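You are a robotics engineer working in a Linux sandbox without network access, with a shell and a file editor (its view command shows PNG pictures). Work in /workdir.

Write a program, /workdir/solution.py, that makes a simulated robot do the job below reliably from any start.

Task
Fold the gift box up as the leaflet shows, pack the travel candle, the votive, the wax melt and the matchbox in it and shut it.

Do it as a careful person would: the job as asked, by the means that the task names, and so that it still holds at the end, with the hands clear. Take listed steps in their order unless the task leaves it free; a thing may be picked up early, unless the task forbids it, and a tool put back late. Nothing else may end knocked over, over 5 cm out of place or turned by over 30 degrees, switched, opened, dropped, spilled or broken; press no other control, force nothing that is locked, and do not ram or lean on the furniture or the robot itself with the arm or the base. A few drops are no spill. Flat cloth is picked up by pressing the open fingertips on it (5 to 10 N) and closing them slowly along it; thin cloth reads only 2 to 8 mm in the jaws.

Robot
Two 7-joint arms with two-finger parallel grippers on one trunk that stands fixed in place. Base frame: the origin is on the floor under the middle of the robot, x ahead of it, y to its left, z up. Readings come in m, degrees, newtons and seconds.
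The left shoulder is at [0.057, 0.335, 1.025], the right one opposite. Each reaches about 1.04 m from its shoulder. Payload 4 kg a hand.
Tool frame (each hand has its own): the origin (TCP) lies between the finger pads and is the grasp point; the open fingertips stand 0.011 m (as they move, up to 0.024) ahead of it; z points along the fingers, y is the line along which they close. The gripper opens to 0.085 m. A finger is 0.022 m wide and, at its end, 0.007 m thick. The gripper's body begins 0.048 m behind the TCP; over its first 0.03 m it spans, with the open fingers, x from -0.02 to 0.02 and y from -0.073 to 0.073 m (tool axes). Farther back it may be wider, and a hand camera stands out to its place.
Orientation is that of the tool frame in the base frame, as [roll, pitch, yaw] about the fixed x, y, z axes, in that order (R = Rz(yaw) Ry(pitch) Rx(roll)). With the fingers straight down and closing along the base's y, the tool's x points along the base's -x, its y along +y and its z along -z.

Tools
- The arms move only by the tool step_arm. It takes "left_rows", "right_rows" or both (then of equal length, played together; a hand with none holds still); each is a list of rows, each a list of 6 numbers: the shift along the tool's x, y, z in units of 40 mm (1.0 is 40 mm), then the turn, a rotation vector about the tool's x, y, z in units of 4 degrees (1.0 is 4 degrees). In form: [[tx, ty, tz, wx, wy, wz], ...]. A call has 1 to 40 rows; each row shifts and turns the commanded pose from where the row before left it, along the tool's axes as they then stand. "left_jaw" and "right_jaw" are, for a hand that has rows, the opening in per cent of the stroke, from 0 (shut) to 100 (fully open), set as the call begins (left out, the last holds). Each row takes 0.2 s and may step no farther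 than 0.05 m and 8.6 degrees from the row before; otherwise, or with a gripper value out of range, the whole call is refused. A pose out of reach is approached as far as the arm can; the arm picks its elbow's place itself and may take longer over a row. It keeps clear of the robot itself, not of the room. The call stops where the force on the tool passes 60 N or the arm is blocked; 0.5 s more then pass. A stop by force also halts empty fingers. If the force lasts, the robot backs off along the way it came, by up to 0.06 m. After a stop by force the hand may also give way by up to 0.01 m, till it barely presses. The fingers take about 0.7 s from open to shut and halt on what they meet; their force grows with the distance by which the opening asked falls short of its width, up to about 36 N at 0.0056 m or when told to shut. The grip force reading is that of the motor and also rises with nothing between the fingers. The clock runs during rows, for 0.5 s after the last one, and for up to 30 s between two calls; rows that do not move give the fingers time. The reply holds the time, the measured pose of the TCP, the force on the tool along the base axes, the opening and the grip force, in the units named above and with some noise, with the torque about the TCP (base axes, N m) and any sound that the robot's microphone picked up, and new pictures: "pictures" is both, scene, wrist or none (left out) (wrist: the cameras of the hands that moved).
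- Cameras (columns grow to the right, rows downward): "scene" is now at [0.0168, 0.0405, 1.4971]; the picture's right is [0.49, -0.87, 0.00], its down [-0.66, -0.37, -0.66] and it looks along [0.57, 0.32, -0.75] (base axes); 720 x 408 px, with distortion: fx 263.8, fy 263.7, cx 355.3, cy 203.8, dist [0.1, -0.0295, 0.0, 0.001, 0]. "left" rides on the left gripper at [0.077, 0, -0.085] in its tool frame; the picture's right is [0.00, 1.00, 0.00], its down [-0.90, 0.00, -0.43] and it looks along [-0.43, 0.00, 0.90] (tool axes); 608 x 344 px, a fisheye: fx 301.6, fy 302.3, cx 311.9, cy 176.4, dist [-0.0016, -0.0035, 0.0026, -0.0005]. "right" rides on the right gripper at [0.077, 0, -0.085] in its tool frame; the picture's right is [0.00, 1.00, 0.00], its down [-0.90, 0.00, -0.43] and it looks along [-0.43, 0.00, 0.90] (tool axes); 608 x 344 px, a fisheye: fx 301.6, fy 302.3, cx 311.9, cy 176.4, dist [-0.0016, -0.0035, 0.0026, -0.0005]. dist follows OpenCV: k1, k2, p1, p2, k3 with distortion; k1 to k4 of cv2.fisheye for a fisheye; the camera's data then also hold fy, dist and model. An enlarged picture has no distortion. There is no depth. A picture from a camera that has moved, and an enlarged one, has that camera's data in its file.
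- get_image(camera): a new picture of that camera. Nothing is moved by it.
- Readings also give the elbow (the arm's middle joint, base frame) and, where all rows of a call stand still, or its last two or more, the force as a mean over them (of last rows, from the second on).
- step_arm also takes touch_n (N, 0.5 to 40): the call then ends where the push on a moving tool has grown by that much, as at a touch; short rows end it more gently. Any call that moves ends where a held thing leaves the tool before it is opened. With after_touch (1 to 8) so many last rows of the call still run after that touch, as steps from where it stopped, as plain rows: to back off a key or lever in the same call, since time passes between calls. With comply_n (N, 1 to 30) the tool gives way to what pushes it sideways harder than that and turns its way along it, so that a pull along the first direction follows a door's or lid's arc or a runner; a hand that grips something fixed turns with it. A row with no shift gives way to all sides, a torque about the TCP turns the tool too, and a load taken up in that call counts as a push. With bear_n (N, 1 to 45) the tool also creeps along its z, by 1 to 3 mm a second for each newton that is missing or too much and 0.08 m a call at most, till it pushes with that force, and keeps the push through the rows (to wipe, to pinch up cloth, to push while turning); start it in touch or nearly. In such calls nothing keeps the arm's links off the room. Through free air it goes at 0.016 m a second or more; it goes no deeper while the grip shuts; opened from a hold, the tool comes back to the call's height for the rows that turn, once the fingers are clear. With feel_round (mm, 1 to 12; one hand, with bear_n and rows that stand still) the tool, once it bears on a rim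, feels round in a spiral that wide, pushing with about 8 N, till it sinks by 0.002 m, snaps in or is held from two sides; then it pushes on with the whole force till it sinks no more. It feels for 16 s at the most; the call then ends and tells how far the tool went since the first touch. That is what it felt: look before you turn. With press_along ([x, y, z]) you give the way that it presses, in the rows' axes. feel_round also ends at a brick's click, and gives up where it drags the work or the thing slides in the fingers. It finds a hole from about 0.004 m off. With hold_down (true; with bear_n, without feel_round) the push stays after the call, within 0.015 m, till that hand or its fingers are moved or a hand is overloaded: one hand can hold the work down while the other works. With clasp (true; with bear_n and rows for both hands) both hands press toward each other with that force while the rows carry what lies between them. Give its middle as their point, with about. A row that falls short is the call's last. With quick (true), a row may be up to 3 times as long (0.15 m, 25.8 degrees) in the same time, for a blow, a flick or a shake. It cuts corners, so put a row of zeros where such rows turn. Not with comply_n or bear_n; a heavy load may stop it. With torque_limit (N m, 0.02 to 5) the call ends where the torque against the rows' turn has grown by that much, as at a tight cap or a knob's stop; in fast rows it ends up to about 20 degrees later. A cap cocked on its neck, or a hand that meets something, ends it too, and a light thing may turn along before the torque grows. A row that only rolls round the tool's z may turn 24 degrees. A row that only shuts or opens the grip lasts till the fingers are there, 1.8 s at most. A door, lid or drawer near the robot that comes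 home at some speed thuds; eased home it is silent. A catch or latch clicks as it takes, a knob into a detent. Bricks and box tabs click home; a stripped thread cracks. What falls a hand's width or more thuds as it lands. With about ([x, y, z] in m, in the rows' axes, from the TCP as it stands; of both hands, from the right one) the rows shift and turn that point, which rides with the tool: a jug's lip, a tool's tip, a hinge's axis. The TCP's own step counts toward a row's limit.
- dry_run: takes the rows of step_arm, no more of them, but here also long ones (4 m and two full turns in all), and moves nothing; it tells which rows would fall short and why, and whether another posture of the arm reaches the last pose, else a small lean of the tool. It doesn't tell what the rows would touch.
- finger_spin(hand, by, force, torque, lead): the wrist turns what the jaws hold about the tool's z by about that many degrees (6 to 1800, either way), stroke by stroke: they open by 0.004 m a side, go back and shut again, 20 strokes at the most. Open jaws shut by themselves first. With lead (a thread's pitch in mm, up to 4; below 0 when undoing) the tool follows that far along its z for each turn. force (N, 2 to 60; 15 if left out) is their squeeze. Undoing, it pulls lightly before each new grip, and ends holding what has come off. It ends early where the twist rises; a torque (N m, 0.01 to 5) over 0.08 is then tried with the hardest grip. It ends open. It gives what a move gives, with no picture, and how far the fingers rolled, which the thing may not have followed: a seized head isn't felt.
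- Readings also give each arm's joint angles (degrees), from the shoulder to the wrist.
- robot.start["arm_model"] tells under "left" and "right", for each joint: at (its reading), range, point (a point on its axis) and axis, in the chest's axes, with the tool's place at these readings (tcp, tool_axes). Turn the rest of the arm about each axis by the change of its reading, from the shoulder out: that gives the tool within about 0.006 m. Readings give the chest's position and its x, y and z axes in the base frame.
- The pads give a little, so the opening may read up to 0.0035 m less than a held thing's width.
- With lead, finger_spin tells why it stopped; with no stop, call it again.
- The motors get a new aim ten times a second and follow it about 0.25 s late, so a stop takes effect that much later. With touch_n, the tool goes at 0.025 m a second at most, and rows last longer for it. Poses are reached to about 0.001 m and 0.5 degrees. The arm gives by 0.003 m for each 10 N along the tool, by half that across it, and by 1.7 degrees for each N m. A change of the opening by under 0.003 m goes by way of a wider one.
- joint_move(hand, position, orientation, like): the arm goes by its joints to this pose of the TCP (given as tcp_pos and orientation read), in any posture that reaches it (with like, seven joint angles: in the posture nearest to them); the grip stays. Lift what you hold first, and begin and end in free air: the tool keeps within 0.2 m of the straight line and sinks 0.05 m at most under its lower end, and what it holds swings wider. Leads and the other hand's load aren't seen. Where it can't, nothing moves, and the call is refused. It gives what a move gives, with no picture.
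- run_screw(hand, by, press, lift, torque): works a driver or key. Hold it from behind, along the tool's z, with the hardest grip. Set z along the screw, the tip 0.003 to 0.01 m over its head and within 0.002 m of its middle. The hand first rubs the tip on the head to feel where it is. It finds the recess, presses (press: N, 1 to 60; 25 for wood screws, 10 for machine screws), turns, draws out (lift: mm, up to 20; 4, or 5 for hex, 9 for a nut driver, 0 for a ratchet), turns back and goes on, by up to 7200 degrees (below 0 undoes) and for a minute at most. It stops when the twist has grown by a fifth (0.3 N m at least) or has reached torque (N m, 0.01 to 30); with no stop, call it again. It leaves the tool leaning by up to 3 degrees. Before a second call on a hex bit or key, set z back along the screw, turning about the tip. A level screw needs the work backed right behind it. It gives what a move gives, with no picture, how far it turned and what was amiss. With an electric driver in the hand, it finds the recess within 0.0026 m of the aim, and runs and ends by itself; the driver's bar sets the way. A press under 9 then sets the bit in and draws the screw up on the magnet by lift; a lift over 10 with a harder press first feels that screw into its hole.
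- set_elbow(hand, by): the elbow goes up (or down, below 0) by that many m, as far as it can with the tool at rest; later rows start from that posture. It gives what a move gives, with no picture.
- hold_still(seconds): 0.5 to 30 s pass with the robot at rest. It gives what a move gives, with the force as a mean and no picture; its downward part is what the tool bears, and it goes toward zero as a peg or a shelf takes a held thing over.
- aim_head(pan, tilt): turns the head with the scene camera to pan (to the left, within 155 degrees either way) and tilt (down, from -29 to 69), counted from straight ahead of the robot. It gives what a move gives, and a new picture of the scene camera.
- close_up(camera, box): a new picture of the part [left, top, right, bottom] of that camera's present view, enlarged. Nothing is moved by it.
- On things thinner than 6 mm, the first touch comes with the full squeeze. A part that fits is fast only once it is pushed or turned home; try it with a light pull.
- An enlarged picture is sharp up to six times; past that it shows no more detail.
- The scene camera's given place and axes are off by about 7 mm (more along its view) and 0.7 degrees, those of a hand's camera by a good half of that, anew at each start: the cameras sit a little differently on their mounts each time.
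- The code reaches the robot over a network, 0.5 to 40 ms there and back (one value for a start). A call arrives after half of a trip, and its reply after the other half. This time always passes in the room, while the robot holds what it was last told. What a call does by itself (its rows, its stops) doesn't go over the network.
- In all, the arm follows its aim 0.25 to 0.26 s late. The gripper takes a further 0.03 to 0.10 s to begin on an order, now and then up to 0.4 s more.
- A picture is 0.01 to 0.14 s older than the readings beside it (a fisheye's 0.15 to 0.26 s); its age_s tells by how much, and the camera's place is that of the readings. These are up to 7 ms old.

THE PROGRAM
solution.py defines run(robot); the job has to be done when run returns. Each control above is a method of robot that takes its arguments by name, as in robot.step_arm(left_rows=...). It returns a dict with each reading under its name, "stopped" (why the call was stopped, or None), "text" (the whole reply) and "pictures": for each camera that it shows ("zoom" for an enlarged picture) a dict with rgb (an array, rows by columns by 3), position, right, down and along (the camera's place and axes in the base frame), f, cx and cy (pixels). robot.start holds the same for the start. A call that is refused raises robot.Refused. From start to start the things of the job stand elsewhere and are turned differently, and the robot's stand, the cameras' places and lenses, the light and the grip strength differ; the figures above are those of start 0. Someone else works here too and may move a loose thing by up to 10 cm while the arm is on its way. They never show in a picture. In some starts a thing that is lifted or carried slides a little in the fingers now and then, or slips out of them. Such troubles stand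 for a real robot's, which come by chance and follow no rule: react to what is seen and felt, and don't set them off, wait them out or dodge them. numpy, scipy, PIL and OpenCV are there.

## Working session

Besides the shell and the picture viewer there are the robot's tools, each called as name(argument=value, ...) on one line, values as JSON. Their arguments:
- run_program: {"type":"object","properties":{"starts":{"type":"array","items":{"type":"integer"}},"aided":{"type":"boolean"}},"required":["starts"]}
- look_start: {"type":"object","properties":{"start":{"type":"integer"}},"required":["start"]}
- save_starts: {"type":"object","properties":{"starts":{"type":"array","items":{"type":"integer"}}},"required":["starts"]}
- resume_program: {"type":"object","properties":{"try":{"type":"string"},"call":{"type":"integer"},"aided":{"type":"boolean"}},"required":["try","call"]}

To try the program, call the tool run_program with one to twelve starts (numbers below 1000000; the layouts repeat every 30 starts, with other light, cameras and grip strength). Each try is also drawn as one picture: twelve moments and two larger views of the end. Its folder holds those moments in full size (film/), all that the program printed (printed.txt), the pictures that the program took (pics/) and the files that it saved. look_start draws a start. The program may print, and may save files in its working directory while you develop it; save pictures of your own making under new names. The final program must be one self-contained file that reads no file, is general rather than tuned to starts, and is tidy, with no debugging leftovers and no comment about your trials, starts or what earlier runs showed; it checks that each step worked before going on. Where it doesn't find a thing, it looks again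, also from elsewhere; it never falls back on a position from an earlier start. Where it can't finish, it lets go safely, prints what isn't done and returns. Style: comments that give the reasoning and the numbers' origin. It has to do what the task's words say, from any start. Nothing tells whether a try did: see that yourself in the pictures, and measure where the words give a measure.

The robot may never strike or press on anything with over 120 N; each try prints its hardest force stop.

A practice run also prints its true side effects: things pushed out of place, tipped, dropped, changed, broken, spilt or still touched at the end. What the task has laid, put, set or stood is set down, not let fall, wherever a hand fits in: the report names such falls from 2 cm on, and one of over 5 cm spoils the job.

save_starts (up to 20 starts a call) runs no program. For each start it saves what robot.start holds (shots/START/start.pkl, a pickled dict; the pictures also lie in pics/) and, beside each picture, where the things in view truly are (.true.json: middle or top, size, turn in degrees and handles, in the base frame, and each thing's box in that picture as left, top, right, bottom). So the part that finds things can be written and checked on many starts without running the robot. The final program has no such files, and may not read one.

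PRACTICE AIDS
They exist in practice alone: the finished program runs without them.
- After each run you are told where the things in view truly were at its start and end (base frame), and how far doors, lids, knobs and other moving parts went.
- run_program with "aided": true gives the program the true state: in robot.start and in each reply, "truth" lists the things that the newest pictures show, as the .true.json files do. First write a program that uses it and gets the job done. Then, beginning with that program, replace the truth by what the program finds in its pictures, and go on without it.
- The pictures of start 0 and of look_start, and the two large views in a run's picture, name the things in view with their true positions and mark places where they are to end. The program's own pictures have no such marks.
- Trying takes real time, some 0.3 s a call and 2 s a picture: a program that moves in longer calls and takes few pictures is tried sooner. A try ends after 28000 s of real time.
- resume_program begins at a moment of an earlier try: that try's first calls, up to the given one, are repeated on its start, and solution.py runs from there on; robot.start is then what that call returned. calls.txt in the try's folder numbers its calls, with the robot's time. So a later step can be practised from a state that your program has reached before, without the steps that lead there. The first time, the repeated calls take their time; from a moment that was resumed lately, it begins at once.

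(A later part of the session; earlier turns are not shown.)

```bash
cd /workdir && cat src/70_*.py src/90_*.py dev.py
```

```text
# ---------------------------------------------------------------------------------------------
# Keeping track of the table, the box and the things
# ---------------------------------------------------------------------------------------------

USUAL_TABLE = 740.0  # only the first guess at its height; pictures and a touch correct it
TALLEST = 320.0  # until the table is mapped, the hands stay this high over it
# Stances that take the arms out of the scene camera's sight, tried in turn.
OUT_OF_SIGHT = [{"left": (360, 600), "right": (150, -730)}, {"left": (150, 730), "right": (360, -600)}]


class Scene:
    """What the robot knows of the room, and the looking that keeps it up to date."""

    def __init__(self, robot, arms):
        self.robot, self.arms = robot, arms
        self.errors = {camera: np.zeros(6) for camera in (*HANDS, "scene")}
        self.card = self.ground = self.wide = None
        self.things, self.packed = {}, {}
        self.calibrated = []

    def view(self, camera, picture=None):
        if picture is None:
            picture = self.robot.get_image(camera=camera)["pictures"][camera]
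        mount = np.eye(3) if camera == "scene" else self.arms.measured(camera)[1]
        blockers = [self.arms.spheres(hand) for hand in HANDS]
        return View(picture, camera, mount, self.errors[camera], np.vstack(blockers))

    def close_up(self, centre, half):
        """The scene camera's view of that many mm to either side of a point."""
        rows, columns = self.wide.labels.shape
        wide = min(self.wide.picture["f"] * half / np.linalg.norm(centre - self.wide.eye()) * 1.15, columns / 2)
        size = vec(wide, min(0.6 * wide, rows / 2))
        middle = self.wide.project(centre).clip(size, vec(columns, rows) - size)
        box = np.r_[middle - size, middle + size].round().astype(int).tolist()
        return self.view("scene", self.robot.close_up(camera="scene", box=box)["pictures"]["zoom"])

    def planner(self, card=None, without=None):
        """A planner that avoids the fixed things, the loose ones but one, and the card if given."""
        things = [thing.points() for name, thing in {**self.things, **self.packed}.items() if name != without]
        return Planner(self.arms, self.card["z"], np.vstack([self.ground.points, *things] + ([card.points()] if card else [])))

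    def survey(self):
        """Find the blank, the four things and the room that the table leaves."""
        pan, tilt = self.arms.reading["head pan, tilt"]
        table, doubt = (self.card["z"], 0.01) if self.card else (USUAL_TABLE, 20)
        planner = self.planner() if self.card else Planner(self.arms, table + TALLEST - 100, np.zeros((1, 3)))
        for parks, aside in zip(OUT_OF_SIGHT * 3, (0, 0, 35, -35, 70, -70)):
            planner.travel({hand: stance((x, y, table + TALLEST), np.sign(y) * 90) for hand, (x, y) in parks.items()})
            if aside:
                self.robot.aim_head(pan=pan + aside, tilt=min(tilt, 50))
            self.wide = self.view("scene")
            self.card = find_blank(self.wide, table, doubt)
            if self.card is None:
                continue
            self.ground = TableMap(self.wide, self.card)
            self.things = {}
            if self.search_things(THINGS):
                self.ground.complete(self.things.values())
                return
        raise Failed("could not find the blank" if self.card is None else
                     "could not find the " + ", ".join(name for name in THINGS if name not in self.things))

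    def search_things(self, names):
        """Look for things in close-ups all round the box; True if all were found."""
        middle, missing = self.card.points().mean(0) * (1, 1, 0) + UP * self.card["z"], list(names)
        for shift, half in [(0 * UP, 480)] + [(toward(angle) * 300, 330) for angle in range(0, 360, 60)]:
            view = self.close_up(middle + shift, half)
            for name in list(missing):
                thing = find_thing(view, name, self.ground, middle + shift, half + 70, 2.0)
                if thing:
                    self.things[name] = thing
                    missing.remove(name)
            if not missing:
                return True
        return False

    def notice_moved_things(self, view):
        """Someone else may move a thing by up to 100 mm."""
        for name, known in self.things.items():
            thing = find_thing(view, name, self.ground, known.foot, 130, 2.0)
            if thing and np.linalg.norm(thing.foot - known.foot) > 20:
                self.things[name] = thing

    def calibrate(self, hand):
        """Fit a hand camera's mount, and the scene camera's, to views of the flat blank from three sides."""
        for _ in range(3):
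            views = []
            heading = azimuth(self.card.frame()[:3] - SHOULDER * MIRROR[hand])
            planner = self.planner()
            for side, height in ((90, 200), (-90, 170), (0, 130)):
                middle = placed(self.card.frame(), (0, 40, height))
                poses = np.array([stance(middle - toward(heading) * back, heading + side, tilt, heading + 180)
                                  for back in range(30, 330, 30) for tilt in (0, 25)])
                margins = [planner.sweep(hand, [pose])[0] for pose in poses]
                planner.travel({hand: poses[np.argmax(np.minimum(margins, 6))]}, {hand: 0})
                self.arms.grip(hand, 0, wait=1)
                views.append(self.view(hand))
            self.card = self.refound(views[-1:])
            if not self.calibrated:
                self.feel_height(hand)
            planner.park(hand)
            views.append(self.close_up(placed(self.card.frame(), (0, 50, 0)), 300))
            self.card = self.refound(views[-1:])
            # A view from before someone moved the blank would spoil the fit.
            if all(np.linalg.norm((self.refound([view]).frame() - self.card.frame())[:2]) < 35 for view in views):
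                self.card, share, _ = fitted(self.card, views, dict(x=20, y=20, yaw=5), self.errors)
                if share > 0.8:
                    self.calibrated.append(hand)
                    return
                self.errors[hand][:] = self.errors["scene"][:] = 0
        raise Failed("the pictures of the blank do not agree")

    def feel_height(self, hand):
        """A touch on the blank gives the table's height."""
        arms, planner = self.arms, self.planner()
        spots = [spot for spot in placed(self.card.frame(), [(x, y, 30) for x in (-30, 30) for y in (-30, 20, 150)])
                 if self.ground.at(self.ground.room, spot) > 15]
        poses = np.array([stance(spot, camera) for spot in spots for camera in range(0, 360, 45)])
        planner.travel({hand: planner.best_stance(hand, poses, arms.spheres(other(hand)))[1]})
        if not arms.touch(hand, -UP * 55):
            raise Failed("felt no table under the blank")
        self.card = self.card.changed({"z": arms.tip(hand)[2] - THICK})
        arms.lift(hand)

    def refound(self, views, trial=None):
        """The card, which may have been moved by a hand's width."""
        trial = trial or self.card
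        card, share, _ = fitted(trial, views, dict(x=15, y=15, yaw=5))
        if share > 0.75:
            return card
        for reach, step in ((120, 15), (60, 8), (24, 4)):
            for name, scale in (("x", 1), ("y", 1), ("yaw", 0.4)):
                trial = scanned(trial, views, name, trial[name] + np.arange(-reach, reach + 1, step) * scale, 0)
        trial, trial_share, _ = fitted(trial, views, dict(x=15, y=15, yaw=8))
        return trial if trial_share > share + 0.15 else card

    def look(self, cameras, fold=None):
        """Fit the card to new pictures. If a fold has just been tried, its panels may stand at any angle."""
        middle = self.card.points().mean(0)
        views = [self.close_up(middle, 330) if camera == "scene" else self.view(camera)
                 for camera in cameras if camera in (*self.calibrated, "scene")]
        card, share = self.refitted(self.card, views, fold)
        if share < 0.6:
            if "scene" not in cameras:
                views.append(self.close_up(middle, 330))
            card, share = max((card, share), self.refitted(self.refound(views, card), views, fold), key=lambda fit: fit[1])
        self.card = card
        for view in views:
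            if view.camera == "scene":
                self.notice_moved_things(view)
        return share

    @staticmethod
    def refitted(card, views, fold):
        # Panels that stand free can give by a few degrees; flat ones lie on the table.
        spread = dict(x=6, y=6, yaw=3, **{name: 3 for name in PANELS if abs(card[name]) > 2})
        if fold:
            spread.update(dict.fromkeys(fold.result, 5))
            outcomes = [fitted(card.changed(angles), views, spread)[0] for angles in (fold.result, fold.sprung)]
            card = max(outcomes, key=lambda outcome: agreement(outcome, views))
            for name in fold.least:
                card = scanned(card, views, name, range(-40 * (name in EARS_IN), 125, 8), 5)
        return fitted(card, views, spread)[:2]
# ---------------------------------------------------------------------------------------------
# The job
# ---------------------------------------------------------------------------------------------

class Job:
    def __init__(self, robot):
        self.arms = Arms(robot)
        self.scene = Scene(robot, self.arms)
        self.handler, self.stager = Handler(self.scene), None
        # In the leaflet's order.
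        self.folds = [side_crease(1), side_crease(-1), Ears(1), Ears(-1), Front(), Back(), LayBack(),
                      flap_crease(), wing_crease(1), wing_crease(-1), Shut()]

    def steps(self):
        return [self.find_things, self.prepare] + [self.fold_next] * (len(self.folds) - 1) + [self.pack_next] * len(SLOTS) + [self.fold_next]

    def left_to_do(self):
        folds = [fold.task for fold in self.folds]
        return folds[:-1] + [f"pack the {name}" for name in SLOTS if name not in self.scene.packed] + folds[-1:]

    def find_things(self):
        """A first look and touch correct the scene camera; the second look then maps the table truly."""
        scene = self.scene
        scene.survey()
        scene.calibrate(min(HANDS, key=lambda hand: np.linalg.norm(scene.card.frame()[:3] - SHOULDER * MIRROR[hand])))
        scene.survey()
        self.stager = Stager(scene, self.handler)

    def prepare(self):
        self.choose_side()
        self.stager.stage(self.folds)
        self.scene.calibrate(other(self.scene.calibrated[0]))

    def choose_side(self):
        """Of a left and a right fold, the one that is in better reach comes first."""
        pair = self.folds[:2]
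        if len({fold.task.replace("left", "right") for fold in pair}) == 1:
            self.folds[:2] = sorted(pair, key=lambda fold: -min(self.stager.margin(self.scene.card.frame(), fold), GOOD_MARGIN))

    def pack_next(self):
        if not self.scene.packed:
            self.stager.stage(self.folds)
        self.handler.pack(next(name for name in SLOTS if name not in self.scene.packed))

    def take_hold(self, fold, caution):
        """Hold the card down for a fold, with the working hand over its start."""
        scene, arms = self.scene, self.arms
        for _ in range(5):
            self.stager.stage(self.folds)
            planned = fold.frame(scene.card)
            _, hand, camera, hold = fold.plan(scene.planner(), planned, caution)
            if hand is None:
                break
            holder, over = other(hand), np.r_[hold[:2], planned[2] + HOVER, hold[3:]]
            scene.planner(scene.card).travel({holder: over, hand: stances_placed(planned, fold.ways[camera][0])}, dict.fromkeys(HANDS, 0))
            for each in HANDS:
                arms.level_elbow(each, 25)
            scene.look([*HANDS, "scene"])
            frame = fold.frame(scene.card)
            if np.linalg.norm(frame[:2] - planned[:2]) > 12 or abs(wrap(frame[3] - planned[3])) > 6:
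                continue
            hold = stances_placed(vec(*frame[:3], frame[3] - planned[3]), moved(hold, -planned[:3]))
            arms.go(holder, [moved(hold, UP * 45), moved(hold, UP * 10)], step=20)
            arms.touch(holder, -UP * 16)
            arms.bear(holder, -UP, fold.force, wait=6, hold_down=True, **({"comply_n": 1} if fold.force > 20 else {}))
            scene.look([hand])
            return Worker(scene, hand, fold.frame(scene.card), camera)
        raise Failed("the arms can't both reach the box")

    def fold_next(self):
        self.choose_side()
        scene, arms, fold = self.scene, self.arms, self.folds[0]
        trouble, caution = "the card did not stay folded", 0.0
        for _ in range(4):
            worker = self.take_hold(fold, caution)
            try:
                fold.work(worker)
                worker.relax()
                holder = other(worker.hand)
                arms.lift(holder, scene.card["z"] + HOVER - arms.tip(holder)[2])
            except Blocked as stop:
                trouble = stop
                self.withdraw()
                caution += 15
            scene.look([*HANDS, "scene"], fold)
            if fold.done(scene.card):
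                del self.folds[0]
                return
        raise Failed(trouble)

    def withdraw(self):
        """Set down whatever is held, let go and take both hands up."""
        arms = self.arms
        for hand in HANDS * 2:  # one arm may have to wait until the other is out of its way
            try:
                arms.resync(hand)
                if arms.width(hand) > max(arms.opening[hand] + 2, 25):
                    arms.touch(hand, -UP * 200)
                if arms.width(hand) > THICK / 2 and (arms.width(hand) > arms.opening[hand] + 1 or arms.opening[hand] < 12):
                    arms.grip(hand, min(arms.width(hand) + 14, STROKE))
                if self.scene.card:
                    arms.lift(hand, self.scene.card["z"] + 130 - arms.tip(hand)[2])
            except (Failed, arms.robot.Refused) as trouble:
                print(f"The {hand} hand could not withdraw: {trouble}")


def run(robot):
    job = Job(robot)
    try:
        for step in job.steps():
            step()
    except (Failed, robot.Refused) as trouble:
        print(f"Stopped: {trouble}. Not done: {'; '.join(job.left_to_do())}.")
    job.withdraw()


import builtins, pickle, time, traceback, zlib, base64, os
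np.set_printoptions(suppress=True, precision=1, linewidth=200)
def log(*a):
    with open('log.txt','a') as f: builtins.print(f'[{ROBOT.n} {ROBOT.time:.0f}s]' if ROBOT else '',*a,file=f)
ROBOT=None
TRUE_NAME={'front wall':'front','wall top':'top','inner wall':'inner','back wall':'back','lid flap':'flap','left lid wing':'left wing','right lid wing':'right wing'}
TRUTH={}
def note(r):
    tr=r.get('truth') or []
    if isinstance(tr,dict): tr=tr.get('things',tr)
    fresh={t['name']:t for t in tr}; TRUTH.update(fresh); return fresh
def true_values(T):
    v={TRUE_NAME.get(n[9:],n[9:]):t['now'] for n,t in T.items() if 'now' in t and n.startswith('gift box')}
    b=T.get('gift box')
    if b: v.update(x=b['centre'][0]*1000,y=b['centre'][1]*1000,z=740.,yaw=b['yaw'],base=-b['tilt'])
    return v
def abbr(n): return n if ' ' not in n else ''.join(w[0] for w in n.split()).upper()
def short(v): return ' '.join(f"{abbr(n)}={a:.0f}" for n,a in v.items())
def versus(card):
    t=true_values(TRUTH); out=[]
    if 'x' in t: out.append(f"at {card.frame()[[0,1,3]].round()} err {local(card.frame(),(t['x'],t['y'],740))[:2]} {wrap(t['yaw']-card['yaw']):.1f}")
    else: out.append(f"at {card.frame()}")
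    out+=[f"{abbr(n)}={card[n]:.0f}"+(f"/{t[n]:.0f}" if n in t and abs(t[n]-card[n])>2.5 else '') for n in PANELS if abs(card[n])>2 or abs(t.get(n,0))>2]
    return ' '.join(out)
VIEWS=[]
def spy(robot):
    class R:
        def __getattr__(s,n):
            f=getattr(robot,n)
            if not callable(f) or n=='Refused': return f
            def call(**k):
                r=f(**k); s.n+=1; s.fresh=note(r) or s.fresh; s.time=r.get('time',s.time)
                for l in r['text'].split('\n'):
                    if l.startswith('heard') or 'out of reach' in l and n!='set_elbow': log('   ',l[:150])
                if n=='set_elbow': log('    elbow',k['hand'])
                if r.get('stopped') and 'changed' not in r['stopped']: log('    STOP',r['stopped'][:150])
                return r
            return call
    r=R(); r.n=0; r.fresh=note(robot.start); r.time=robot.start['time']; return r
_view=Scene.view
def view(self,camera,picture=None):
    v=_view(self,camera,picture); P=dict(v.picture); P['rgb']=cv2.imencode('.png',np.asarray(P['rgb']))[1]
    VIEWS.append(dict(n=self.robot.n,cam=camera,pic=P,mount=v.mount,error=v.error.copy(),bulk=np.vstack([self.arms.spheres(h) for h in HANDS]),truth=dict(TRUTH),fresh=list(self.robot.fresh),card=self.card and dict(self.card.values)))
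    return v
Scene.view=view
def hook(cls,name,after):
    f=getattr(cls,name)
    def g(self,*a,**k):
        t=time.process_time(); r=f(self,*a,**k); after(self,r,time.process_time()-t,*a,**k); return r
    setattr(cls,name,g)
def things_text(sc):
    return ' '.join(f"{abbr(n)}{(vec(*TRUTH[n]['centre'])*1000-t.foot)[:2] if n in TRUTH else t.foot[:2]}" for n,t in sc.things.items())
hook(Scene,'look',lambda s,r,t,cams,changed=None:log(f"  look{len(cams)}{' preview' if len(cams)==3 and not changed and r>.7 else ''} {r:.2f}",versus(s.card)))
hook(Scene,'survey',lambda s,r,t:log(f"  survey {t:.1f}s",versus(s.card),things_text(s)))
hook(Scene,'calibrate',lambda s,r,t,h:log(f"  calib {r} {t:.1f}s",versus(s.card)))
hook(Stager,'working_place',lambda s,r,t,f:log(f"  stageplan {t:.1f}s goal",r,[round(s.margin(r,x)) for x in f]))
hook(Handler,'pick',lambda s,r,t,name,hand,*a:log(f"  pick {name} {hand}",r and (r[0].foot,name in TRUTH and (vec(*TRUTH[name]['centre'])*1000-r[0].foot)[:2],r[1][3:]),round(s.arms.width(hand),1)))
hook(Handler,'set_down',lambda s,r,t,hand,thing,grasp,foot,turned:log(f"  set_down {thing.name} {foot} high {r}"))
hook(Handler,'find_again',lambda s,r,t,name,hand:log(f"  find_again {name}",things_text(s.scene)))
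hook(Job,'take_hold',lambda s,r,t,fold,c:log(f"  hold {t:.1f}s worker {r.hand} cam {r.camera} margin {LAST[0]:.0f} holder",local(r.frame,s.arms.tip(other(r.hand))),s.arms.stance(other(r.hand))[3:],s.arms.force(other(r.hand))))
LAST=[0]
hook(Fold,'plan',lambda s,r,t,*a:LAST.__setitem__(0,r[0]))
def state(job):
    sc=job.scene; w=sc.wide; g=dict(sc.ground.__dict__); g.pop('view'); grid=g.pop('grid')
    return zlib.compress(pickle.dumps(dict(errors=sc.errors,card=sc.card.values,folds=[f.task for f in job.folds],calibrated=sc.calibrated,opening=job.arms.opening,ground=g,reading={k:v for k,v in job.arms.reading.items() if k not in ("pictures","truth")},
        things={n:(t.foot,t.heading) for n,t in sc.things.items()},packed={n:(t.foot,t.heading) for n,t in sc.packed.items()},
        wide={**w.picture,'rgb':cv2.imencode('.jpg',np.asarray(w.picture['rgb']))[1]})))
def restore(job,blob):
    d=pickle.loads(zlib.decompress(blob)); sc=job.scene
    sc.errors=d['errors']; sc.card=Card(d['card']); sc.errors={k:v[:6] for k,v in sc.errors.items()}; sc.calibrated=d.get('calibrated',[]); by={f.task:f for f in job.folds}; job.folds=[by[t] for t in d.get('folds',by)]; job.arms.opening=d['opening']; job.arms.resync(*HANDS)
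    sc.things={n:Thing(n,*v) for n,v in d['things'].items()}; sc.packed={n:Thing(n,*v) for n,v in d['packed'].items()}
    sc.wide=View({**d['wide'],'rgb':cv2.imdecode(d['wide']['rgb'],1)},'scene',np.eye(3),sc.errors['scene'],np.zeros((0,4)))
    g=sc.ground=TableMap.__new__(TableMap); g.__dict__.update(d['ground']); g.view=sc.wide; g.grid=plane_grid(vec(500,-100,g.level),900,5.)
    job.stager=Stager(sc,job.handler)
RESUME=None; UNTIL=99; EXPERIMENT=None
def run(robot):
    global ROBOT
    robot=ROBOT=spy(robot); job=Job(robot); first=0; steps=job.steps()
    if RESUME: first,robot.n,blob=RESUME; restore(job,base64.b64decode(blob))
    try:
        if EXPERIMENT: EXPERIMENT(job)
        else:
          for k,step in list(enumerate(steps))[first:UNTIL]:
            log('STEP',k,step.__name__,job.left_to_do()[0]); step()
            open(f'ck_{k+1:02d}_{robot.n}.bin','wb').write(state(job))
          log('ALL DONE')
    except Exception as e:
        log('FAILED',repr(e)[:150],' < '.join(f'{f.name}:{f.lineno}' for f in traceback.extract_tb(e.__traceback__)[::-1] if f.name!='g'))
        if job.scene.ground and job.scene.ground.points is not None: open(f'ck_99_{robot.n}.bin','wb').write(state(job))
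    pickle.dump(VIEWS,open('views.pkl','wb'))
    if not EXPERIMENT: job.withdraw()
def tracer(job,names,cams=('zoom',)):
    """log the true state after every move"""
    sc,arms=job.scene,job.arms
    def trace(tag=''):
        seen={}
        for c in cams:
            sc.close_up(placed(sc.card.frame(),(0,30,30)),170) if c=='zoom' else sc.view(c)
            seen.update(ROBOT.fresh)
        t=true_values(TRUTH); f=true_values(seen); F=vec(t['x'],t['y'],740,t['yaw']); R=turn_about(UP,F[3])
        log(tag,' '.join(f"{h[0].upper()}{local(F,arms.tip(h))}F{(arms.force(h)@R).round()}" for h in HANDS if arms.tip(h)[2]<900),f"w{arms.width('left'):.0f},{arms.width('right'):.0f}",
            ' '.join(f"{abbr(n)}={t[n]:.0f}"+'?'*(n not in f) for n in names if n in t),'box',local(sc.card.frame(),F[:3])[:2],round(wrap(F[3]-sc.card['yaw']),1))
    return trace
def traced(job,cls,names,cams=('zoom',),meth='work'):
    trace=tracer(job,names,cams); w=getattr(cls,meth); m=Arms.move
    def work(self,*a,**k):
        def move(s,*a,**k):
            r=m(s,*a,**k); fr=[f for f in traceback.extract_stack() if f.name not in('move','go','shift','g','bear','touch','grip','lift')][-1]; trace(f'{fr.name}:{fr.lineno}'); return r
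        Arms.move=move
        try: return w(self,*a,**k)
        finally: Arms.move=m
    setattr(cls,meth,work)
```

```bash
cd /workdir && cat src/80_*.py
```

```text
# ---------------------------------------------------------------------------------------------
# Handling the four things
# ---------------------------------------------------------------------------------------------

CARRY = 48.0  # a carried thing's foot clears the walls by 10 mm, and could fall less than 50
GRIP_HEIGHT = 5.0  # the fingertips' height over a gripped thing's foot
# Where each thing goes in the box, in this order. The fingers close across the box, where the walls and the
# neighbours leave each 12.6 mm finger 3 mm to let go. The front 13 mm stay free for the flap.
SLOTS = {"matchbox": (-34, 29.5), "travel candle": (28, 31.5), "wax melt": (29.5, -19), "votive": (-32, -21.5)}


class Handler:
    """Picks things up and sets them down."""

    def __init__(self, scene):
        self.scene, self.arms = scene, scene.arms

    @staticmethod
    def grasps(thing, tilts):
        """Stances that close on the thing's width. A lean across that brings far things within reach."""
        cameras = np.arange(0, 360, 15) if thing.round else thing.heading + vec(0, 180)
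        poses = []
        for camera, tilt, side in itertools.product(cameras, tilts, (0, 180)):
            low = GRIP_HEIGHT + 0.6 * HALF_WIDTH * np.sin(np.radians(tilt))
            past = toward(camera + side) * (low - 0.6 * thing.height) * np.tan(np.radians(tilt))
            poses.append(stance(thing.foot + past + UP * low, camera, tilt, camera + side))
        return np.array(poses)

    def best_grasp(self, thing, hands=HANDS, tilts=(0,)):
        """The margin, hand and stance of the best grasp; of two good ones, that of the nearer arm."""
        planner = self.scene.planner(self.scene.card.changed({"z": self.scene.card["z"] - 8}), without=thing.name)
        nobody = np.zeros((1, 4))
        found = [(*planner.best_stance(hand, self.grasps(thing, tilts), nobody, self.opening(thing)), hand) for hand in hands]
        margin, pose, hand = max(found, key=lambda f: min(f[0], 8) - np.linalg.norm(f[1][:3] - SHOULDER * MIRROR[f[2]]) / 100)
        return margin, hand, pose

    @staticmethod
    def opening(thing):
        return min(thing.width + 24, STROKE)

    def holds(self, hand, thing):
        return abs(self.arms.width(hand) - thing.width) < 8

    def pick(self, name, hand, tilts=(0,)):
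        """Grip a thing and lift it. Returns it as gripped and the grasp, or None if it has to be planned anew."""
        scene, arms = self.scene, self.arms
        for _ in range(3):
            thing = scene.things[name]
            margin, _, grasp = self.best_grasp(thing, [hand], tilts)
            if margin < -4:
                return None
            scene.planner(scene.card).travel({hand: moved(grasp, UP * 60)}, {hand: self.opening(thing)})
            arms.grip(hand, self.opening(thing), wait=1)
            seen = find_thing(scene.view(hand), name, scene.ground, thing.foot, 130, 1.0)
            if seen is None:
                self.find_again(name, hand)
                continue
            scene.things[name] = seen
            if np.linalg.norm(seen.foot - thing.foot) < 15 and (seen.round or abs(wrap(2 * (seen.heading - thing.heading))) < 30):
                break
        else:
            return None
        grasp = moved(grasp, seen.foot - thing.foot)
        if not seen.round:
            turned = wrap(2 * (seen.heading - thing.heading)) / 2
            grasp = stances_placed(vec(*seen.foot, turned), moved(grasp, -seen.foot))
        arms.go(hand, [moved(grasp, UP * 45), moved(grasp, UP * (seen.height + 2))], step=20)
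        if arms.go(hand, grasp, step=4, touch_n=5) and arms.tip(hand)[2] > grasp[2] + 3:
            arms.lift(hand)
            return None
        # Asking for 8 mm less than the width gives the full squeeze.
        arms.move({hand: stance_of(*arms.aim[hand], seen.width - 8)}, {hand: seen.width - 8}, wait=3)
        grasp = arms.stance(hand)
        arms.shift(hand, UP * CARRY, step=12)
        if self.holds(hand, seen):
            del scene.things[name]
            return seen, grasp
        self.find_again(name, hand)
        return None

    def find_again(self, name, hand):
        """Get the hand out of the way and look for a thing all over the table."""
        planner = self.scene.planner(self.scene.card)
        for each in (hand, other(hand)):
            planner.park(each)
            if self.scene.search_things([name]):
                return
        raise Failed(f"lost sight of the {name}")

    def carry(self, hand, thing, grasp, foot, turned):
        """Carry the gripped thing to hang over a place, turned by that much; False if it slipped out."""
        goal = stances_placed(vec(*foot, turned), moved(grasp, -thing.foot))
        load = thing.points((0,)) - grasp[:3]
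        self.scene.planner(self.scene.card).travel({hand: moved(goal, UP * (CARRY + thing.foot[2] - foot[2]))}, load={hand: load})
        return self.holds(hand, thing)

    def set_down(self, hand, thing, grasp, foot, turned):
        """Lower the thing until it stands, and let go. Returns by how much it came to rest too high."""
        arms = self.arms
        goal = stances_placed(vec(*foot, turned), moved(grasp, -thing.foot))
        arms.go(hand, np.r_[goal[:2], arms.stance(hand)[2], goal[3:]])
        arms.go(hand, moved(goal, -UP * 6), step=4, touch_n=3)
        high = arms.stance(hand)[2] - goal[2]
        if high > 12 and self.holds(hand, thing):
            arms.lift(hand, CARRY - high)
            return high
        arms.move({hand: stance_of(*arms.aim[hand], thing.width + 5)}, {hand: thing.width + 5}, wait=3)
        arms.lift(hand, HOVER)
        return 0.0

    def set_aside(self, name, keep_clear):
        """Move a thing to a bare place, away from some points."""
        scene = self.scene
        for _ in range(4):
            thing = scene.things[name]
            _, hand, grasp = self.best_grasp(thing, tilts=(0, 15, 30, 42))
            if self.bare_place(thing, hand, grasp, keep_clear) is None:
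                hand = other(hand)
            held = self.pick(name, hand, (0, 15, 30, 42))
            if held is None:
                continue
            thing, grasp = held
            foot = self.bare_place(thing, hand, grasp, keep_clear)
            if foot is not None and not self.carry(hand, thing, grasp, foot, 0):
                self.find_again(name, hand)
                continue
            place = thing.foot if foot is None else foot
            self.set_down(hand, thing, grasp, place, 0)
            scene.things[name] = Thing(name, place, thing.heading)
            if foot is not None:
                return
        raise Failed(f"could not move the {name} aside")

    def bare_place(self, thing, hand, grasp, keep_clear):
        """The nearest place for a thing with room for the fingers, in easy reach; None if there is none."""
        places = bare_places(self.scene, keep_clear, [t.foot for t in self.scene.things.values() if t.name != thing.name])
        cost = np.linalg.norm(places - thing.foot, axis=1) + np.linalg.norm(places - keep_clear.mean(0), axis=1)
        planner = self.scene.planner(self.scene.card.changed({"z": self.scene.card["z"] - 8}), without=thing.name)
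        for place in places[np.argsort(cost)][:150]:
            upright = stance(place + UP * GRIP_HEIGHT, grasp[5])
            if all(planner.sweep(hand, [pose], self.opening(thing))[0] > 4 for pose in (moved(grasp, place - thing.foot), upright)):
                return place
        return None

    def packing_stance(self, name, hand, camera):
        """The degrees to spare and the stance at a thing's slot, with the camera near that azimuth if it is all one."""
        frame = self.scene.card.frame()
        poses = np.array([stance(placed(frame, (*SLOTS[name], THICK + GRIP_HEIGHT)), frame[3] + side) for side in (90, -90)])
        return max(zip(postures(hand, poses)[0], poses), key=lambda pair: min(pair[0], 15) - abs(wrap(pair[1][5] - camera)) / 90)

    def pack(self, name):
        scene = self.scene
        for _ in range(5):
            thing = scene.things[name]
            hands = [hand for hand in HANDS if self.packing_stance(name, hand, 0)[0] > -4]
            if not hands:
                raise Failed("no arm reaches into the box")
            margin, hand, _ = self.best_grasp(thing, hands)
            if margin < 0:
                self.set_aside(name, scene.card.points())
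                continue
            held = self.pick(name, hand)
            if held is None:
                continue
            thing, grasp = held
            for _ in range(3):
                frame = scene.card.frame()
                foot = placed(frame, (*SLOTS[name], THICK))
                camera = self.packing_stance(name, hand, grasp[5])[1][5]
                if not self.carry(hand, thing, grasp, foot, camera - grasp[5]):
                    break
                self.arms.grip(hand, self.arms.opening[hand], wait=1)
                scene.look([hand, "scene"])
                now = scene.card.frame()
                if np.linalg.norm(now[:2] - frame[:2]) > 15:
                    continue
                foot = placed(now, (*SLOTS[name], THICK))
                if not self.holds(hand, thing):
                    break
                if not self.set_down(hand, thing, grasp, foot, camera + now[3] - frame[3] - grasp[5]):
                    scene.packed[name] = Thing(name, foot, now[3] + 90)
                    return
            else:
                raise Failed(f"the {name} does not go into the box")
            self.find_again(name, hand)
        raise Failed(f"could not pack the {name}")


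def bare_places(scene, keep_clear, taken):
    """Places on the table for a thing: 38 mm from its edge, 62 from some points and 90 from other things."""
    ground = scene.ground
    places = ground.grid[::3, ::3][ground.room[::3, ::3] > 38] * (1, 1, 0) + UP * scene.card["z"]
    places = places[cKDTree(keep_clear[:, :2]).query(places[:, :2])[0] > 62]
    return places[(cdist(places, np.reshape(taken, (-1, 3))) > 90).all(1)]


# ---------------------------------------------------------------------------------------------
# Sliding the box to where both arms can work on it
# ---------------------------------------------------------------------------------------------

FLAT_OUTLINE = np.vstack([along_outline(panel[3], 30) for panel in PANELS.values()])
PIVOT = vec(0, 45, 0)  # the blank's middle
FOOTING = np.vstack([PANELS["base"][3], (0, 150, 0)])
LEAST_MARGIN, GOOD_MARGIN = -4.0, 6.0


def placed_all(frames, points):
    return points @ turn_about(UP, frames[:, 3]).transpose(0, 2, 1) + frames[:, None, :3]


class Stager:
    """Chooses working places and slides the box to them.

    It is slid by a standing side wall. The flat blank can only be drawn along under two fingertips,
    which slip too much to turn it, and is moved no farther than the first fold needs.
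    """

    def __init__(self, scene, handler):
        self.scene, self.handler, self.arms = scene, handler, scene.arms
        points = scene.ground.points
        self.bare = Planner(self.arms, scene.card["z"], points)
        self.fixed = cKDTree(points[points[:, 2] < scene.ground.level + 5, :2])
        self.refusals = {}

    def walls(self):
        """The middles of the standing side walls, 24 mm up: there the fingers clear what is packed."""
        return [vec(sx * (SIDE_HINGE + 4), 0, 24) for sx, name in SIDE_NAME.items() if self.scene.card[f"{name} side"] > 55]

    def supported(self, frames):
        """Whether the base and the lid's middle lie on the table, and the blank is 22 mm from the fixed things."""
        ground = self.scene.ground
        gaps = self.fixed.query(placed_all(frames, FLAT_OUTLINE)[..., :2], distance_upper_bound=50)[0].min(1)
        return (ground.at(ground.room, placed_all(frames, FOOTING)).min(1) >= 15) & (gaps >= 22)

    def margin(self, frame, fold):
        ground = self.scene.ground
        if ground.at(ground.room, placed(frame, fold.low_points())).min(initial=99) < 15:
            return HOPELESS
        return fold.plan(self.bare, frame)[0]

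    def serves(self, frame, folds, needed):
        """Whether all the folds have that margin at a frame. One that hasn't is tried first next time."""
        for fold in sorted(folds, key=lambda fold: -self.refusals.get(fold, 0)):
            if self.margin(frame, fold) < needed:
                self.refusals[fold] = max(self.refusals.values(), default=0) + 1
                return False
        return True

    def candidates(self):
        """Frames for the blank, the likeliest first."""
        ground, here = self.scene.ground, self.scene.card.frame()
        yaws = range(0, 360, 15) if self.walls() else here[3:]
        frames = np.array([(x, y, here[2], yaw) for x in range(350, 680, 25) for y in range(-450, 451, 25) for yaw in yaws], float)
        frames = frames[ground.at(ground.room, frames) > 70]
        frames = frames[self.supported(frames)]
        if not self.walls():
            return frames[np.argsort(np.linalg.norm(frames - here, axis=1))]
        # The arms do best with the blank midway between them, its lid pointing 15 degrees ahead of either side.
        middle = frames[:, :3] + toward(frames[:, 3] + 90) * 50
        askew = np.abs(np.abs(wrap(frames[:, 3] + 90)) - 75)
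        cost = np.hypot(middle[:, 0] - 480, 0.7 * middle[:, 1]) + np.minimum(2 * askew, 60) + 0.3 * np.abs(wrap(frames[:, 3] - here[3]))
        return frames[np.argsort(cost)]

    def slides(self, goal):
        """Ways of frames from here to the goal that keep the blank on the table and off the fixed things."""
        ground, here = self.scene.ground, self.scene.card.frame()
        start, end = (placed(frame, PIVOT) for frame in (here, goal))
        turned = wrap(goal[3] - here[3])
        random = np.random.default_rng(0)
        for trial in range(40):
            aside = np.r_[random.normal(0, 45, 2), 0] * (trial > 2)
            shares = ((0, 1), (0, 0), (1, 1))[trial] if trial < 3 else np.sort(random.uniform(-0.2, 1.2, 2)).clip(0, 1)
            ends = [start + share * (end - start) + aside for share in shares]
            way = sampled([stance(start, 0), stance(ends[0], 0), stance(ends[1], turned), stance(end, turned)], 15, 5)
            yaws = here[3] + way[:, 5]
            frames = np.c_[way[:, :3] - turn_about(UP, yaws) @ PIVOT, yaws]
            edges = placed_all(frames, FLAT_OUTLINE)
            gaps = self.fixed.query(edges[..., :2], distance_upper_bound=50)[0].min(1)
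            gone = np.linalg.norm(way[:, :3] - start, axis=1)
            room = ground.at(ground.room, way)
            # The blank may start in touch with something, but must then draw away from it.
            if (gaps >= np.minimum(gaps[0] - 3 + 0.3 * gone, 18)).all() and room.min() > min(50, room[0] - 5):
                yield frames, edges.reshape(-1, 3)

    def in_the_way(self, swept, working):
        """The things to move: those that the card would meet, and those where the fingers have to work."""
        return [name for name, thing in self.scene.things.items()
                if np.linalg.norm((swept - thing.foot)[:, :2], axis=1).min() < thing.radius + 12
                or np.linalg.norm((working - thing.foot)[:, :2], axis=1).min() < thing.radius + 28]

    def driver(self, frames):
        """The margin, hand and stances that can slide the box along a way."""
        grips = itertools.product(self.walls(), (90, -90)) if self.walls() else itertools.product([UP * THICK], range(0, 360, 90))
        ways = [np.c_[placed_all(frames, point[None])[:, 0], np.zeros((len(frames), 2)), frames[:, 3] + side] for point, side in grips]
        options = [(self.bare.sweep(hand, way[np.r_[:len(way):4, -1]], self.opening())[0], hand, way) for hand in HANDS for way in ways]
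        return max(options, key=lambda option: option[0] + min(postures(option[1], option[2][[0, -1]])[0].min(), 40) / 100)

    def opening(self):
        return 22.0 if self.walls() else STROKE

    def slide_to(self, goal):
        """The hand and stances of a slide, the points swept and the few things in its way; None if there is none."""
        slides = [(way, swept, self.in_the_way(swept, placed(goal, FLAT_OUTLINE))) for way, swept in self.slides(goal)]
        for way, swept, moves in sorted(slides, key=lambda slide: len(slide[2]) + len(slide[0]) / 100)[:3]:
            reach, hand, poses = self.driver(way)
            places = bare_places(self.scene, swept, [t.foot for name, t in self.scene.things.items() if name not in moves])
            if reach > LEAST_MARGIN and len(places) >= 25 * len(moves):
                return hand, poses, swept, moves
        return None

    def working_place(self, folds):
        """The frame that serves the longest run of folds from the first on."""
        here = self.scene.card.frame()
        frames, folds = self.candidates()[:500], folds if self.walls() else folds[:1]
        for needed in (GOOD_MARGIN, 2, LEAST_MARGIN):
            best, count = None, 0
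            for frame in [here] * bool(self.supported(here[None])[0]) + list(frames):
                if self.serves(frame, folds[:count + 1], needed) and (frame is here or self.slide_to(frame)):
                    best, count = frame, count + 1
                    while count < len(folds) and self.serves(frame, [folds[count]], needed):
                        count += 1
                    if count == len(folds):
                        break
            if count:
                return best
        raise Failed("found no place where both arms can work on the box")

    def slide(self, goal):
        scene, arms = self.scene, self.arms
        hand, way, swept, moves = self.slide_to(goal)
        before = scene.card.frame()
        for name in moves:
            self.handler.set_aside(name, np.vstack([swept, scene.card.points()]))
        planner = scene.planner(scene.card)
        park = planner.parking_stance(other(hand), postures(hand, way[::3])[1])
        planner.travel({hand: moved(way[0], UP * HOVER), other(hand): park}, {hand: self.opening()})
        scene.look([hand, "scene"])
        now = scene.card.frame()
        start = stances_placed(vec(*now[:3], now[3] - before[3]), moved(way[0], -before[:3]))
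        if np.linalg.norm(start - way[0]) > 15 or self.in_the_way(swept, swept[:1]):
            return
        way = way + np.linspace(1, 0, len(way))[:, None] * (start - way[0])
        arms.go(hand, [moved(start, UP * 40), moved(start, UP * 18)], step=20)
        if self.walls():
            if not arms.go(hand, start, step=4, touch_n=3):
                arms.go(hand, start, 0, wait=3)
                arms.go(hand, way, step=25, wait=1)
                arms.go(hand, way[-1], self.opening(), wait=2)
        else:
            arms.touch(hand, -UP * 26)
            arms.bear(hand, -UP, 8, wait=3)
            # The card follows by about five sixths.
            way[:, :3] = arms.stance(hand)[:3] + 1.2 * (way[:, :3] - start[:3])
            arms.go(hand, way, step=10, bear_n=8)
        arms.lift(hand, HOVER + 40)
        scene.card = scene.card.changed({"x": goal[0], "y": goal[1], "yaw": goal[3]})
        scene.card = scene.refound([scene.close_up(goal[:3], 400)])
        scene.look([hand, "scene"])

    def stage(self, folds):
        """See to it that the first of these folds can be done. A slide serves as many of them as it can."""
        scene, goal = self.scene, None
        for _ in range(7):
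            here = scene.card.frame()
            arrived = goal is not None and np.linalg.norm(placed(here, FLAT_OUTLINE) - placed(goal, FLAT_OUTLINE), axis=1).max() < 12
            if arrived or self.serves(here, folds[:1], 0):
                for name in self.in_the_way(scene.card.points(), placed(here, folds[0].low_points(45))):
                    self.handler.set_aside(name, np.vstack([scene.card.points(), placed(here, FLAT_OUTLINE)]))
                return
            if goal is None or not self.walls() or self.slide_to(goal) is None:
                goal = self.working_place(folds)
            if (goal != here).any():
                self.slide(goal)
        raise Failed("could not slide the box to a working place")
```

```bash
cd /workdir && cat src/20_*.py && cat B L x2.py x3.py ed.py
```

```text
# ---------------------------------------------------------------------------------------------
# The arms: reach and bulk
# ---------------------------------------------------------------------------------------------

# Link lengths from robot.start["arm_model"]. The right arm is the left one's mirror image.
SHOULDER = vec(60, 335, 1025)
UPPER_ARM, FOREARM, WRIST_TO_TCP = 421.0, 314.5, 309.5
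MIRROR = {"left": vec(1, 1, 1), "right": vec(1, -1, 1)}
# The joints' ranges, less 10 to 20 degrees at the stops, at the straight elbow and at the
# straight wrist: near those the controller swings the elbow out.
JOINT_LOW = vec(-120, 8, -165, 20, -165, 16, -163)
JOINT_HIGH = vec(120, 115, 165, 138, 165, 112, 163)

# The hand as spheres (x, y, z, radius) in the tool frame, measured in the scene camera's close-ups.
HAND_BODY = np.array([
    (0, 0, -75, 37), (0, 0, -110, 42), (0, 0, -150, 48), (0, 0, -195, 48), (0, 0, -240, 50),
    (-30, 0, -100, 28), (79, 0, -94, 26), (50, 0, -105, 24), (48, 25, -150, 34),
    (48, -25, -150, 34)], float)
FINGER_SPHERES = 4  # the first spheres of an arm, which are meant to touch the work


def hand_spheres(opening):
    half, tip = opening / 2, tip_length(opening)
    links = [(half + 3, tip - 12, 11), (half + 3, tip - 30, 13), (0.6 * half + 18, -34, 18),
             (0.3 * half + 39, -58, 22), (40, -80, 22)]
    fingers = [(0, side * y, z, radius) for y, z, radius in links for side in (1, -1)]
    return np.vstack([fingers, HAND_BODY])


def joint_angles(hand, tcp, axes):
    """The joints and the elbow's place for tool poses, with the elbow up as the controller has it."""
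    mirror = MIRROR[hand]
    axes = axes * np.outer(mirror, mirror)
    wrist = tcp * mirror - axes[:, :, 2] * WRIST_TO_TCP
    span = np.linalg.norm(wrist - SHOULDER, axis=1, keepdims=True)
    out = (wrist - SHOULDER) / span
    up = UP - out * out[:, 2:]
    foot = np.minimum((UPPER_ARM ** 2 - FOREARM ** 2 + span ** 2) / (2 * span), UPPER_ARM)
    rise = np.sqrt(np.maximum(UPPER_ARM ** 2 - foot ** 2, 0))
    elbow = SHOULDER + out * foot + up / np.linalg.norm(up, axis=1, keepdims=True) * rise
    angles, link_axes = [], np.eye(3)[None]
    for link in (elbow - SHOULDER, wrist - elbow, axes[:, :, 2]):
        d = (link[:, None] @ link_axes)[:, 0]
        roll = azimuth(d)
        bend = np.degrees(np.arctan2(np.hypot(d[:, 0], d[:, 1]), d[:, 2]))
        link_axes = link_axes @ turn_about(UP, roll) @ turn_about(EY, bend)
        angles += [roll, bend]
    angles.append(wrap(azimuth((axes[:, None, :, 0] @ link_axes)[:, 0]) - 180))
    return np.stack(angles, 1), elbow * mirror


def arm_spheres(hand, tcp, axes, opening, elbow):
    """Spheres round the hand, forearm and upper arm, for each of the tool poses."""
    hand_model = hand_spheres(opening)
    wrist = tcp - axes[:, :, 2] * WRIST_TO_TCP
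    shoulder = SHOULDER * MIRROR[hand]
    links = [wrist + t * (elbow - wrist) for t in np.linspace(0, 1, 6)]
    links += [elbow + t * (shoulder - elbow) for t in (0.2, 0.4, 0.6)]
    centres = np.concatenate([tcp[:, None] + hand_model[:, :3] @ axes.transpose(0, 2, 1),
                              np.stack(links, 1)], 1)
    # The links are 92 mm thick; the rest allows for the elbow's own choice of place.
    radii = np.r_[hand_model[:, 3], 58, 58, 60, 63, 66, 70, 64, 58, 56]
    return np.concatenate([centres, np.broadcast_to(radii[:, None], (len(tcp), len(radii), 1))], 2)


def postures(hand, poses, opening=0.0):
    """For stances: the degrees to spare in the tightest joint, the spheres and the joints."""
    tcp, axes = tool_pose(np.atleast_2d(poses), opening)
    joints, elbow = joint_angles(hand, tcp, axes)
    spare = np.minimum(joints - JOINT_LOW, JOINT_HIGH - joints).min(1)
    return spare, arm_spheres(hand, tcp, axes, opening, elbow), joints


def unwound(hand, pose, last_joint=None):
    """The same stance, with the camera's azimuth counted as the wrist's last joint turns."""
    tcp, axes = tool_pose(pose[None], 0)
    if last_joint is None:
        last_joint = joint_angles(hand, tcp, axes)[0][0, 6]
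    wrist = tcp[0] - axes[0, :, 2] * WRIST_TO_TCP
    near = azimuth(wrist - SHOULDER * MIRROR[hand]) - last_joint * MIRROR[hand][1]
    return np.r_[pose[:5], near + wrap(pose[5] - near)]


def sphere_gap(spheres, others):
    """For each set of spheres, the least gap to the other spheres."""
    others = others.reshape(-1, 4)
    gaps = (cdist(spheres[..., :3].reshape(-1, 3), others[:, :3]) - others[:, 3]).min(1)
    return (gaps.reshape(spheres.shape[:-1]) - spheres[..., 3]).min(-1)


def point_gap(spheres, tree):
    """For each set of spheres, the least gap to a cloud of points; wide gaps count as 60 mm."""
    distance = tree.query(spheres[..., :3], distance_upper_bound=130)[0]
    return np.minimum(distance - spheres[..., 3], 60).min(-1)


#!/usr/bin/env python3
"""B [until=N] [from=RUN:STEP] [exp=file] -> builds solution.py for development"""
import sys,glob,base64
o=dict(a.split('=') for a in sys.argv[1:])
s=''.join(open(f).read().rstrip('\n')+'\n\n\n' for f in sorted(glob.glob('/workdir/src/*.py'))).rstrip('\n')+'\n'
if 'final' not in o:
    s+=open('/workdir/dev.py').read()
    if 'until' in o: s+=f"UNTIL={o['until']}\n"
    if 'exp' in o: s+=open('/workdir/'+o['exp']).read()
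    if 'from' in o:
        r,k=o['from'].split(':'); f=glob.glob(f'/workdir/runs/{r}*/ck_{int(k):02d}_*.bin')[0]; n=int(o.get("call",f.split("_")[-1][:-4]))
        s+=f"RESUME=({int(k)},{n},{base64.b64encode(open(f,'rb').read())!r})\n"; print(f.split('/')[-2],'call',n)
open('/workdir/solution.py','w').write(s); compile(s,'s','exec')
#!/bin/bash
# usage: L start [first step] [v] -> lines of the newest log of that start
d=$(ls -d /workdir/runs/*_start$1 | tail -1); echo $d
( if [ -n "$2" ] && grep -q "STEP $2 " $d/log.txt; then sed -n "/STEP $2 /,\$p" $d/log.txt; elif [ -n "$2" ] && [ "$2" != 0 ]; then tail -n 8 $d/log.txt; else cat $d/log.txt; fi ) | ( if [ "$3" = v ]; then cat; else grep -v "look1\|elbow\|preview"; fi ) | sed 's/array(//g;s/)//g;s/  */ /g;s/\[ /[/g;s/ \]/]/g;s/\.\([] ,]\)/\1/g' | cut -c1-330; tail -n 3 $d/printed.txt
def EXPERIMENT(job):
    traced(job,Front,['base','front','top','inner','left side','right side','left front ear','right front ear'],('zoom','left'),'press_home')
    for k in range(4): job.fold_next(); open(f'ck_{k+7:02d}_{ROBOT.n}.bin','wb').write(state(job)); log('STEP',k+7)
_init=Job.__init__
def __init__(job,robot):
    _init(job,robot)
    traced(job,Front,['base','front','top','inner','left side','right side','left front ear','right front ear'])
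    for c in (Back,LayBack): traced(job,c,['base','back','lid','flap','left back ear','right back ear'])
    traced(job,Shut,['base','back','lid','flap','left wing','right wing','left back ear','right back ear','left side'])
Job.__init__=__init__
import glob
def _f(f): return glob.glob(f'/workdir/src/{f}*.py')[0] if f.isdigit() else '/workdir/'+f
def sub(f,a,b):
    f=_f(f); s=open(f).read()
    if s.count(a)!=1: return print('!! SKIPPED',f,s.count(a),a[:70])
    open(f,'w').write(s.replace(a,b,1))
def cut(f,a,b,new):
    """replace from the start of a up to (not including) b"""
    f=_f(f); s=open(f).read()
    if s.count(a)!=1 or b and b not in s[s.index(a):]: return print('!! SKIPPED',f,s.count(a),a[:70])
    i=s.index(a); j=s.index(b,i) if b else len(s); open(f,'w').write(s[:i]+new+s[j:])
```

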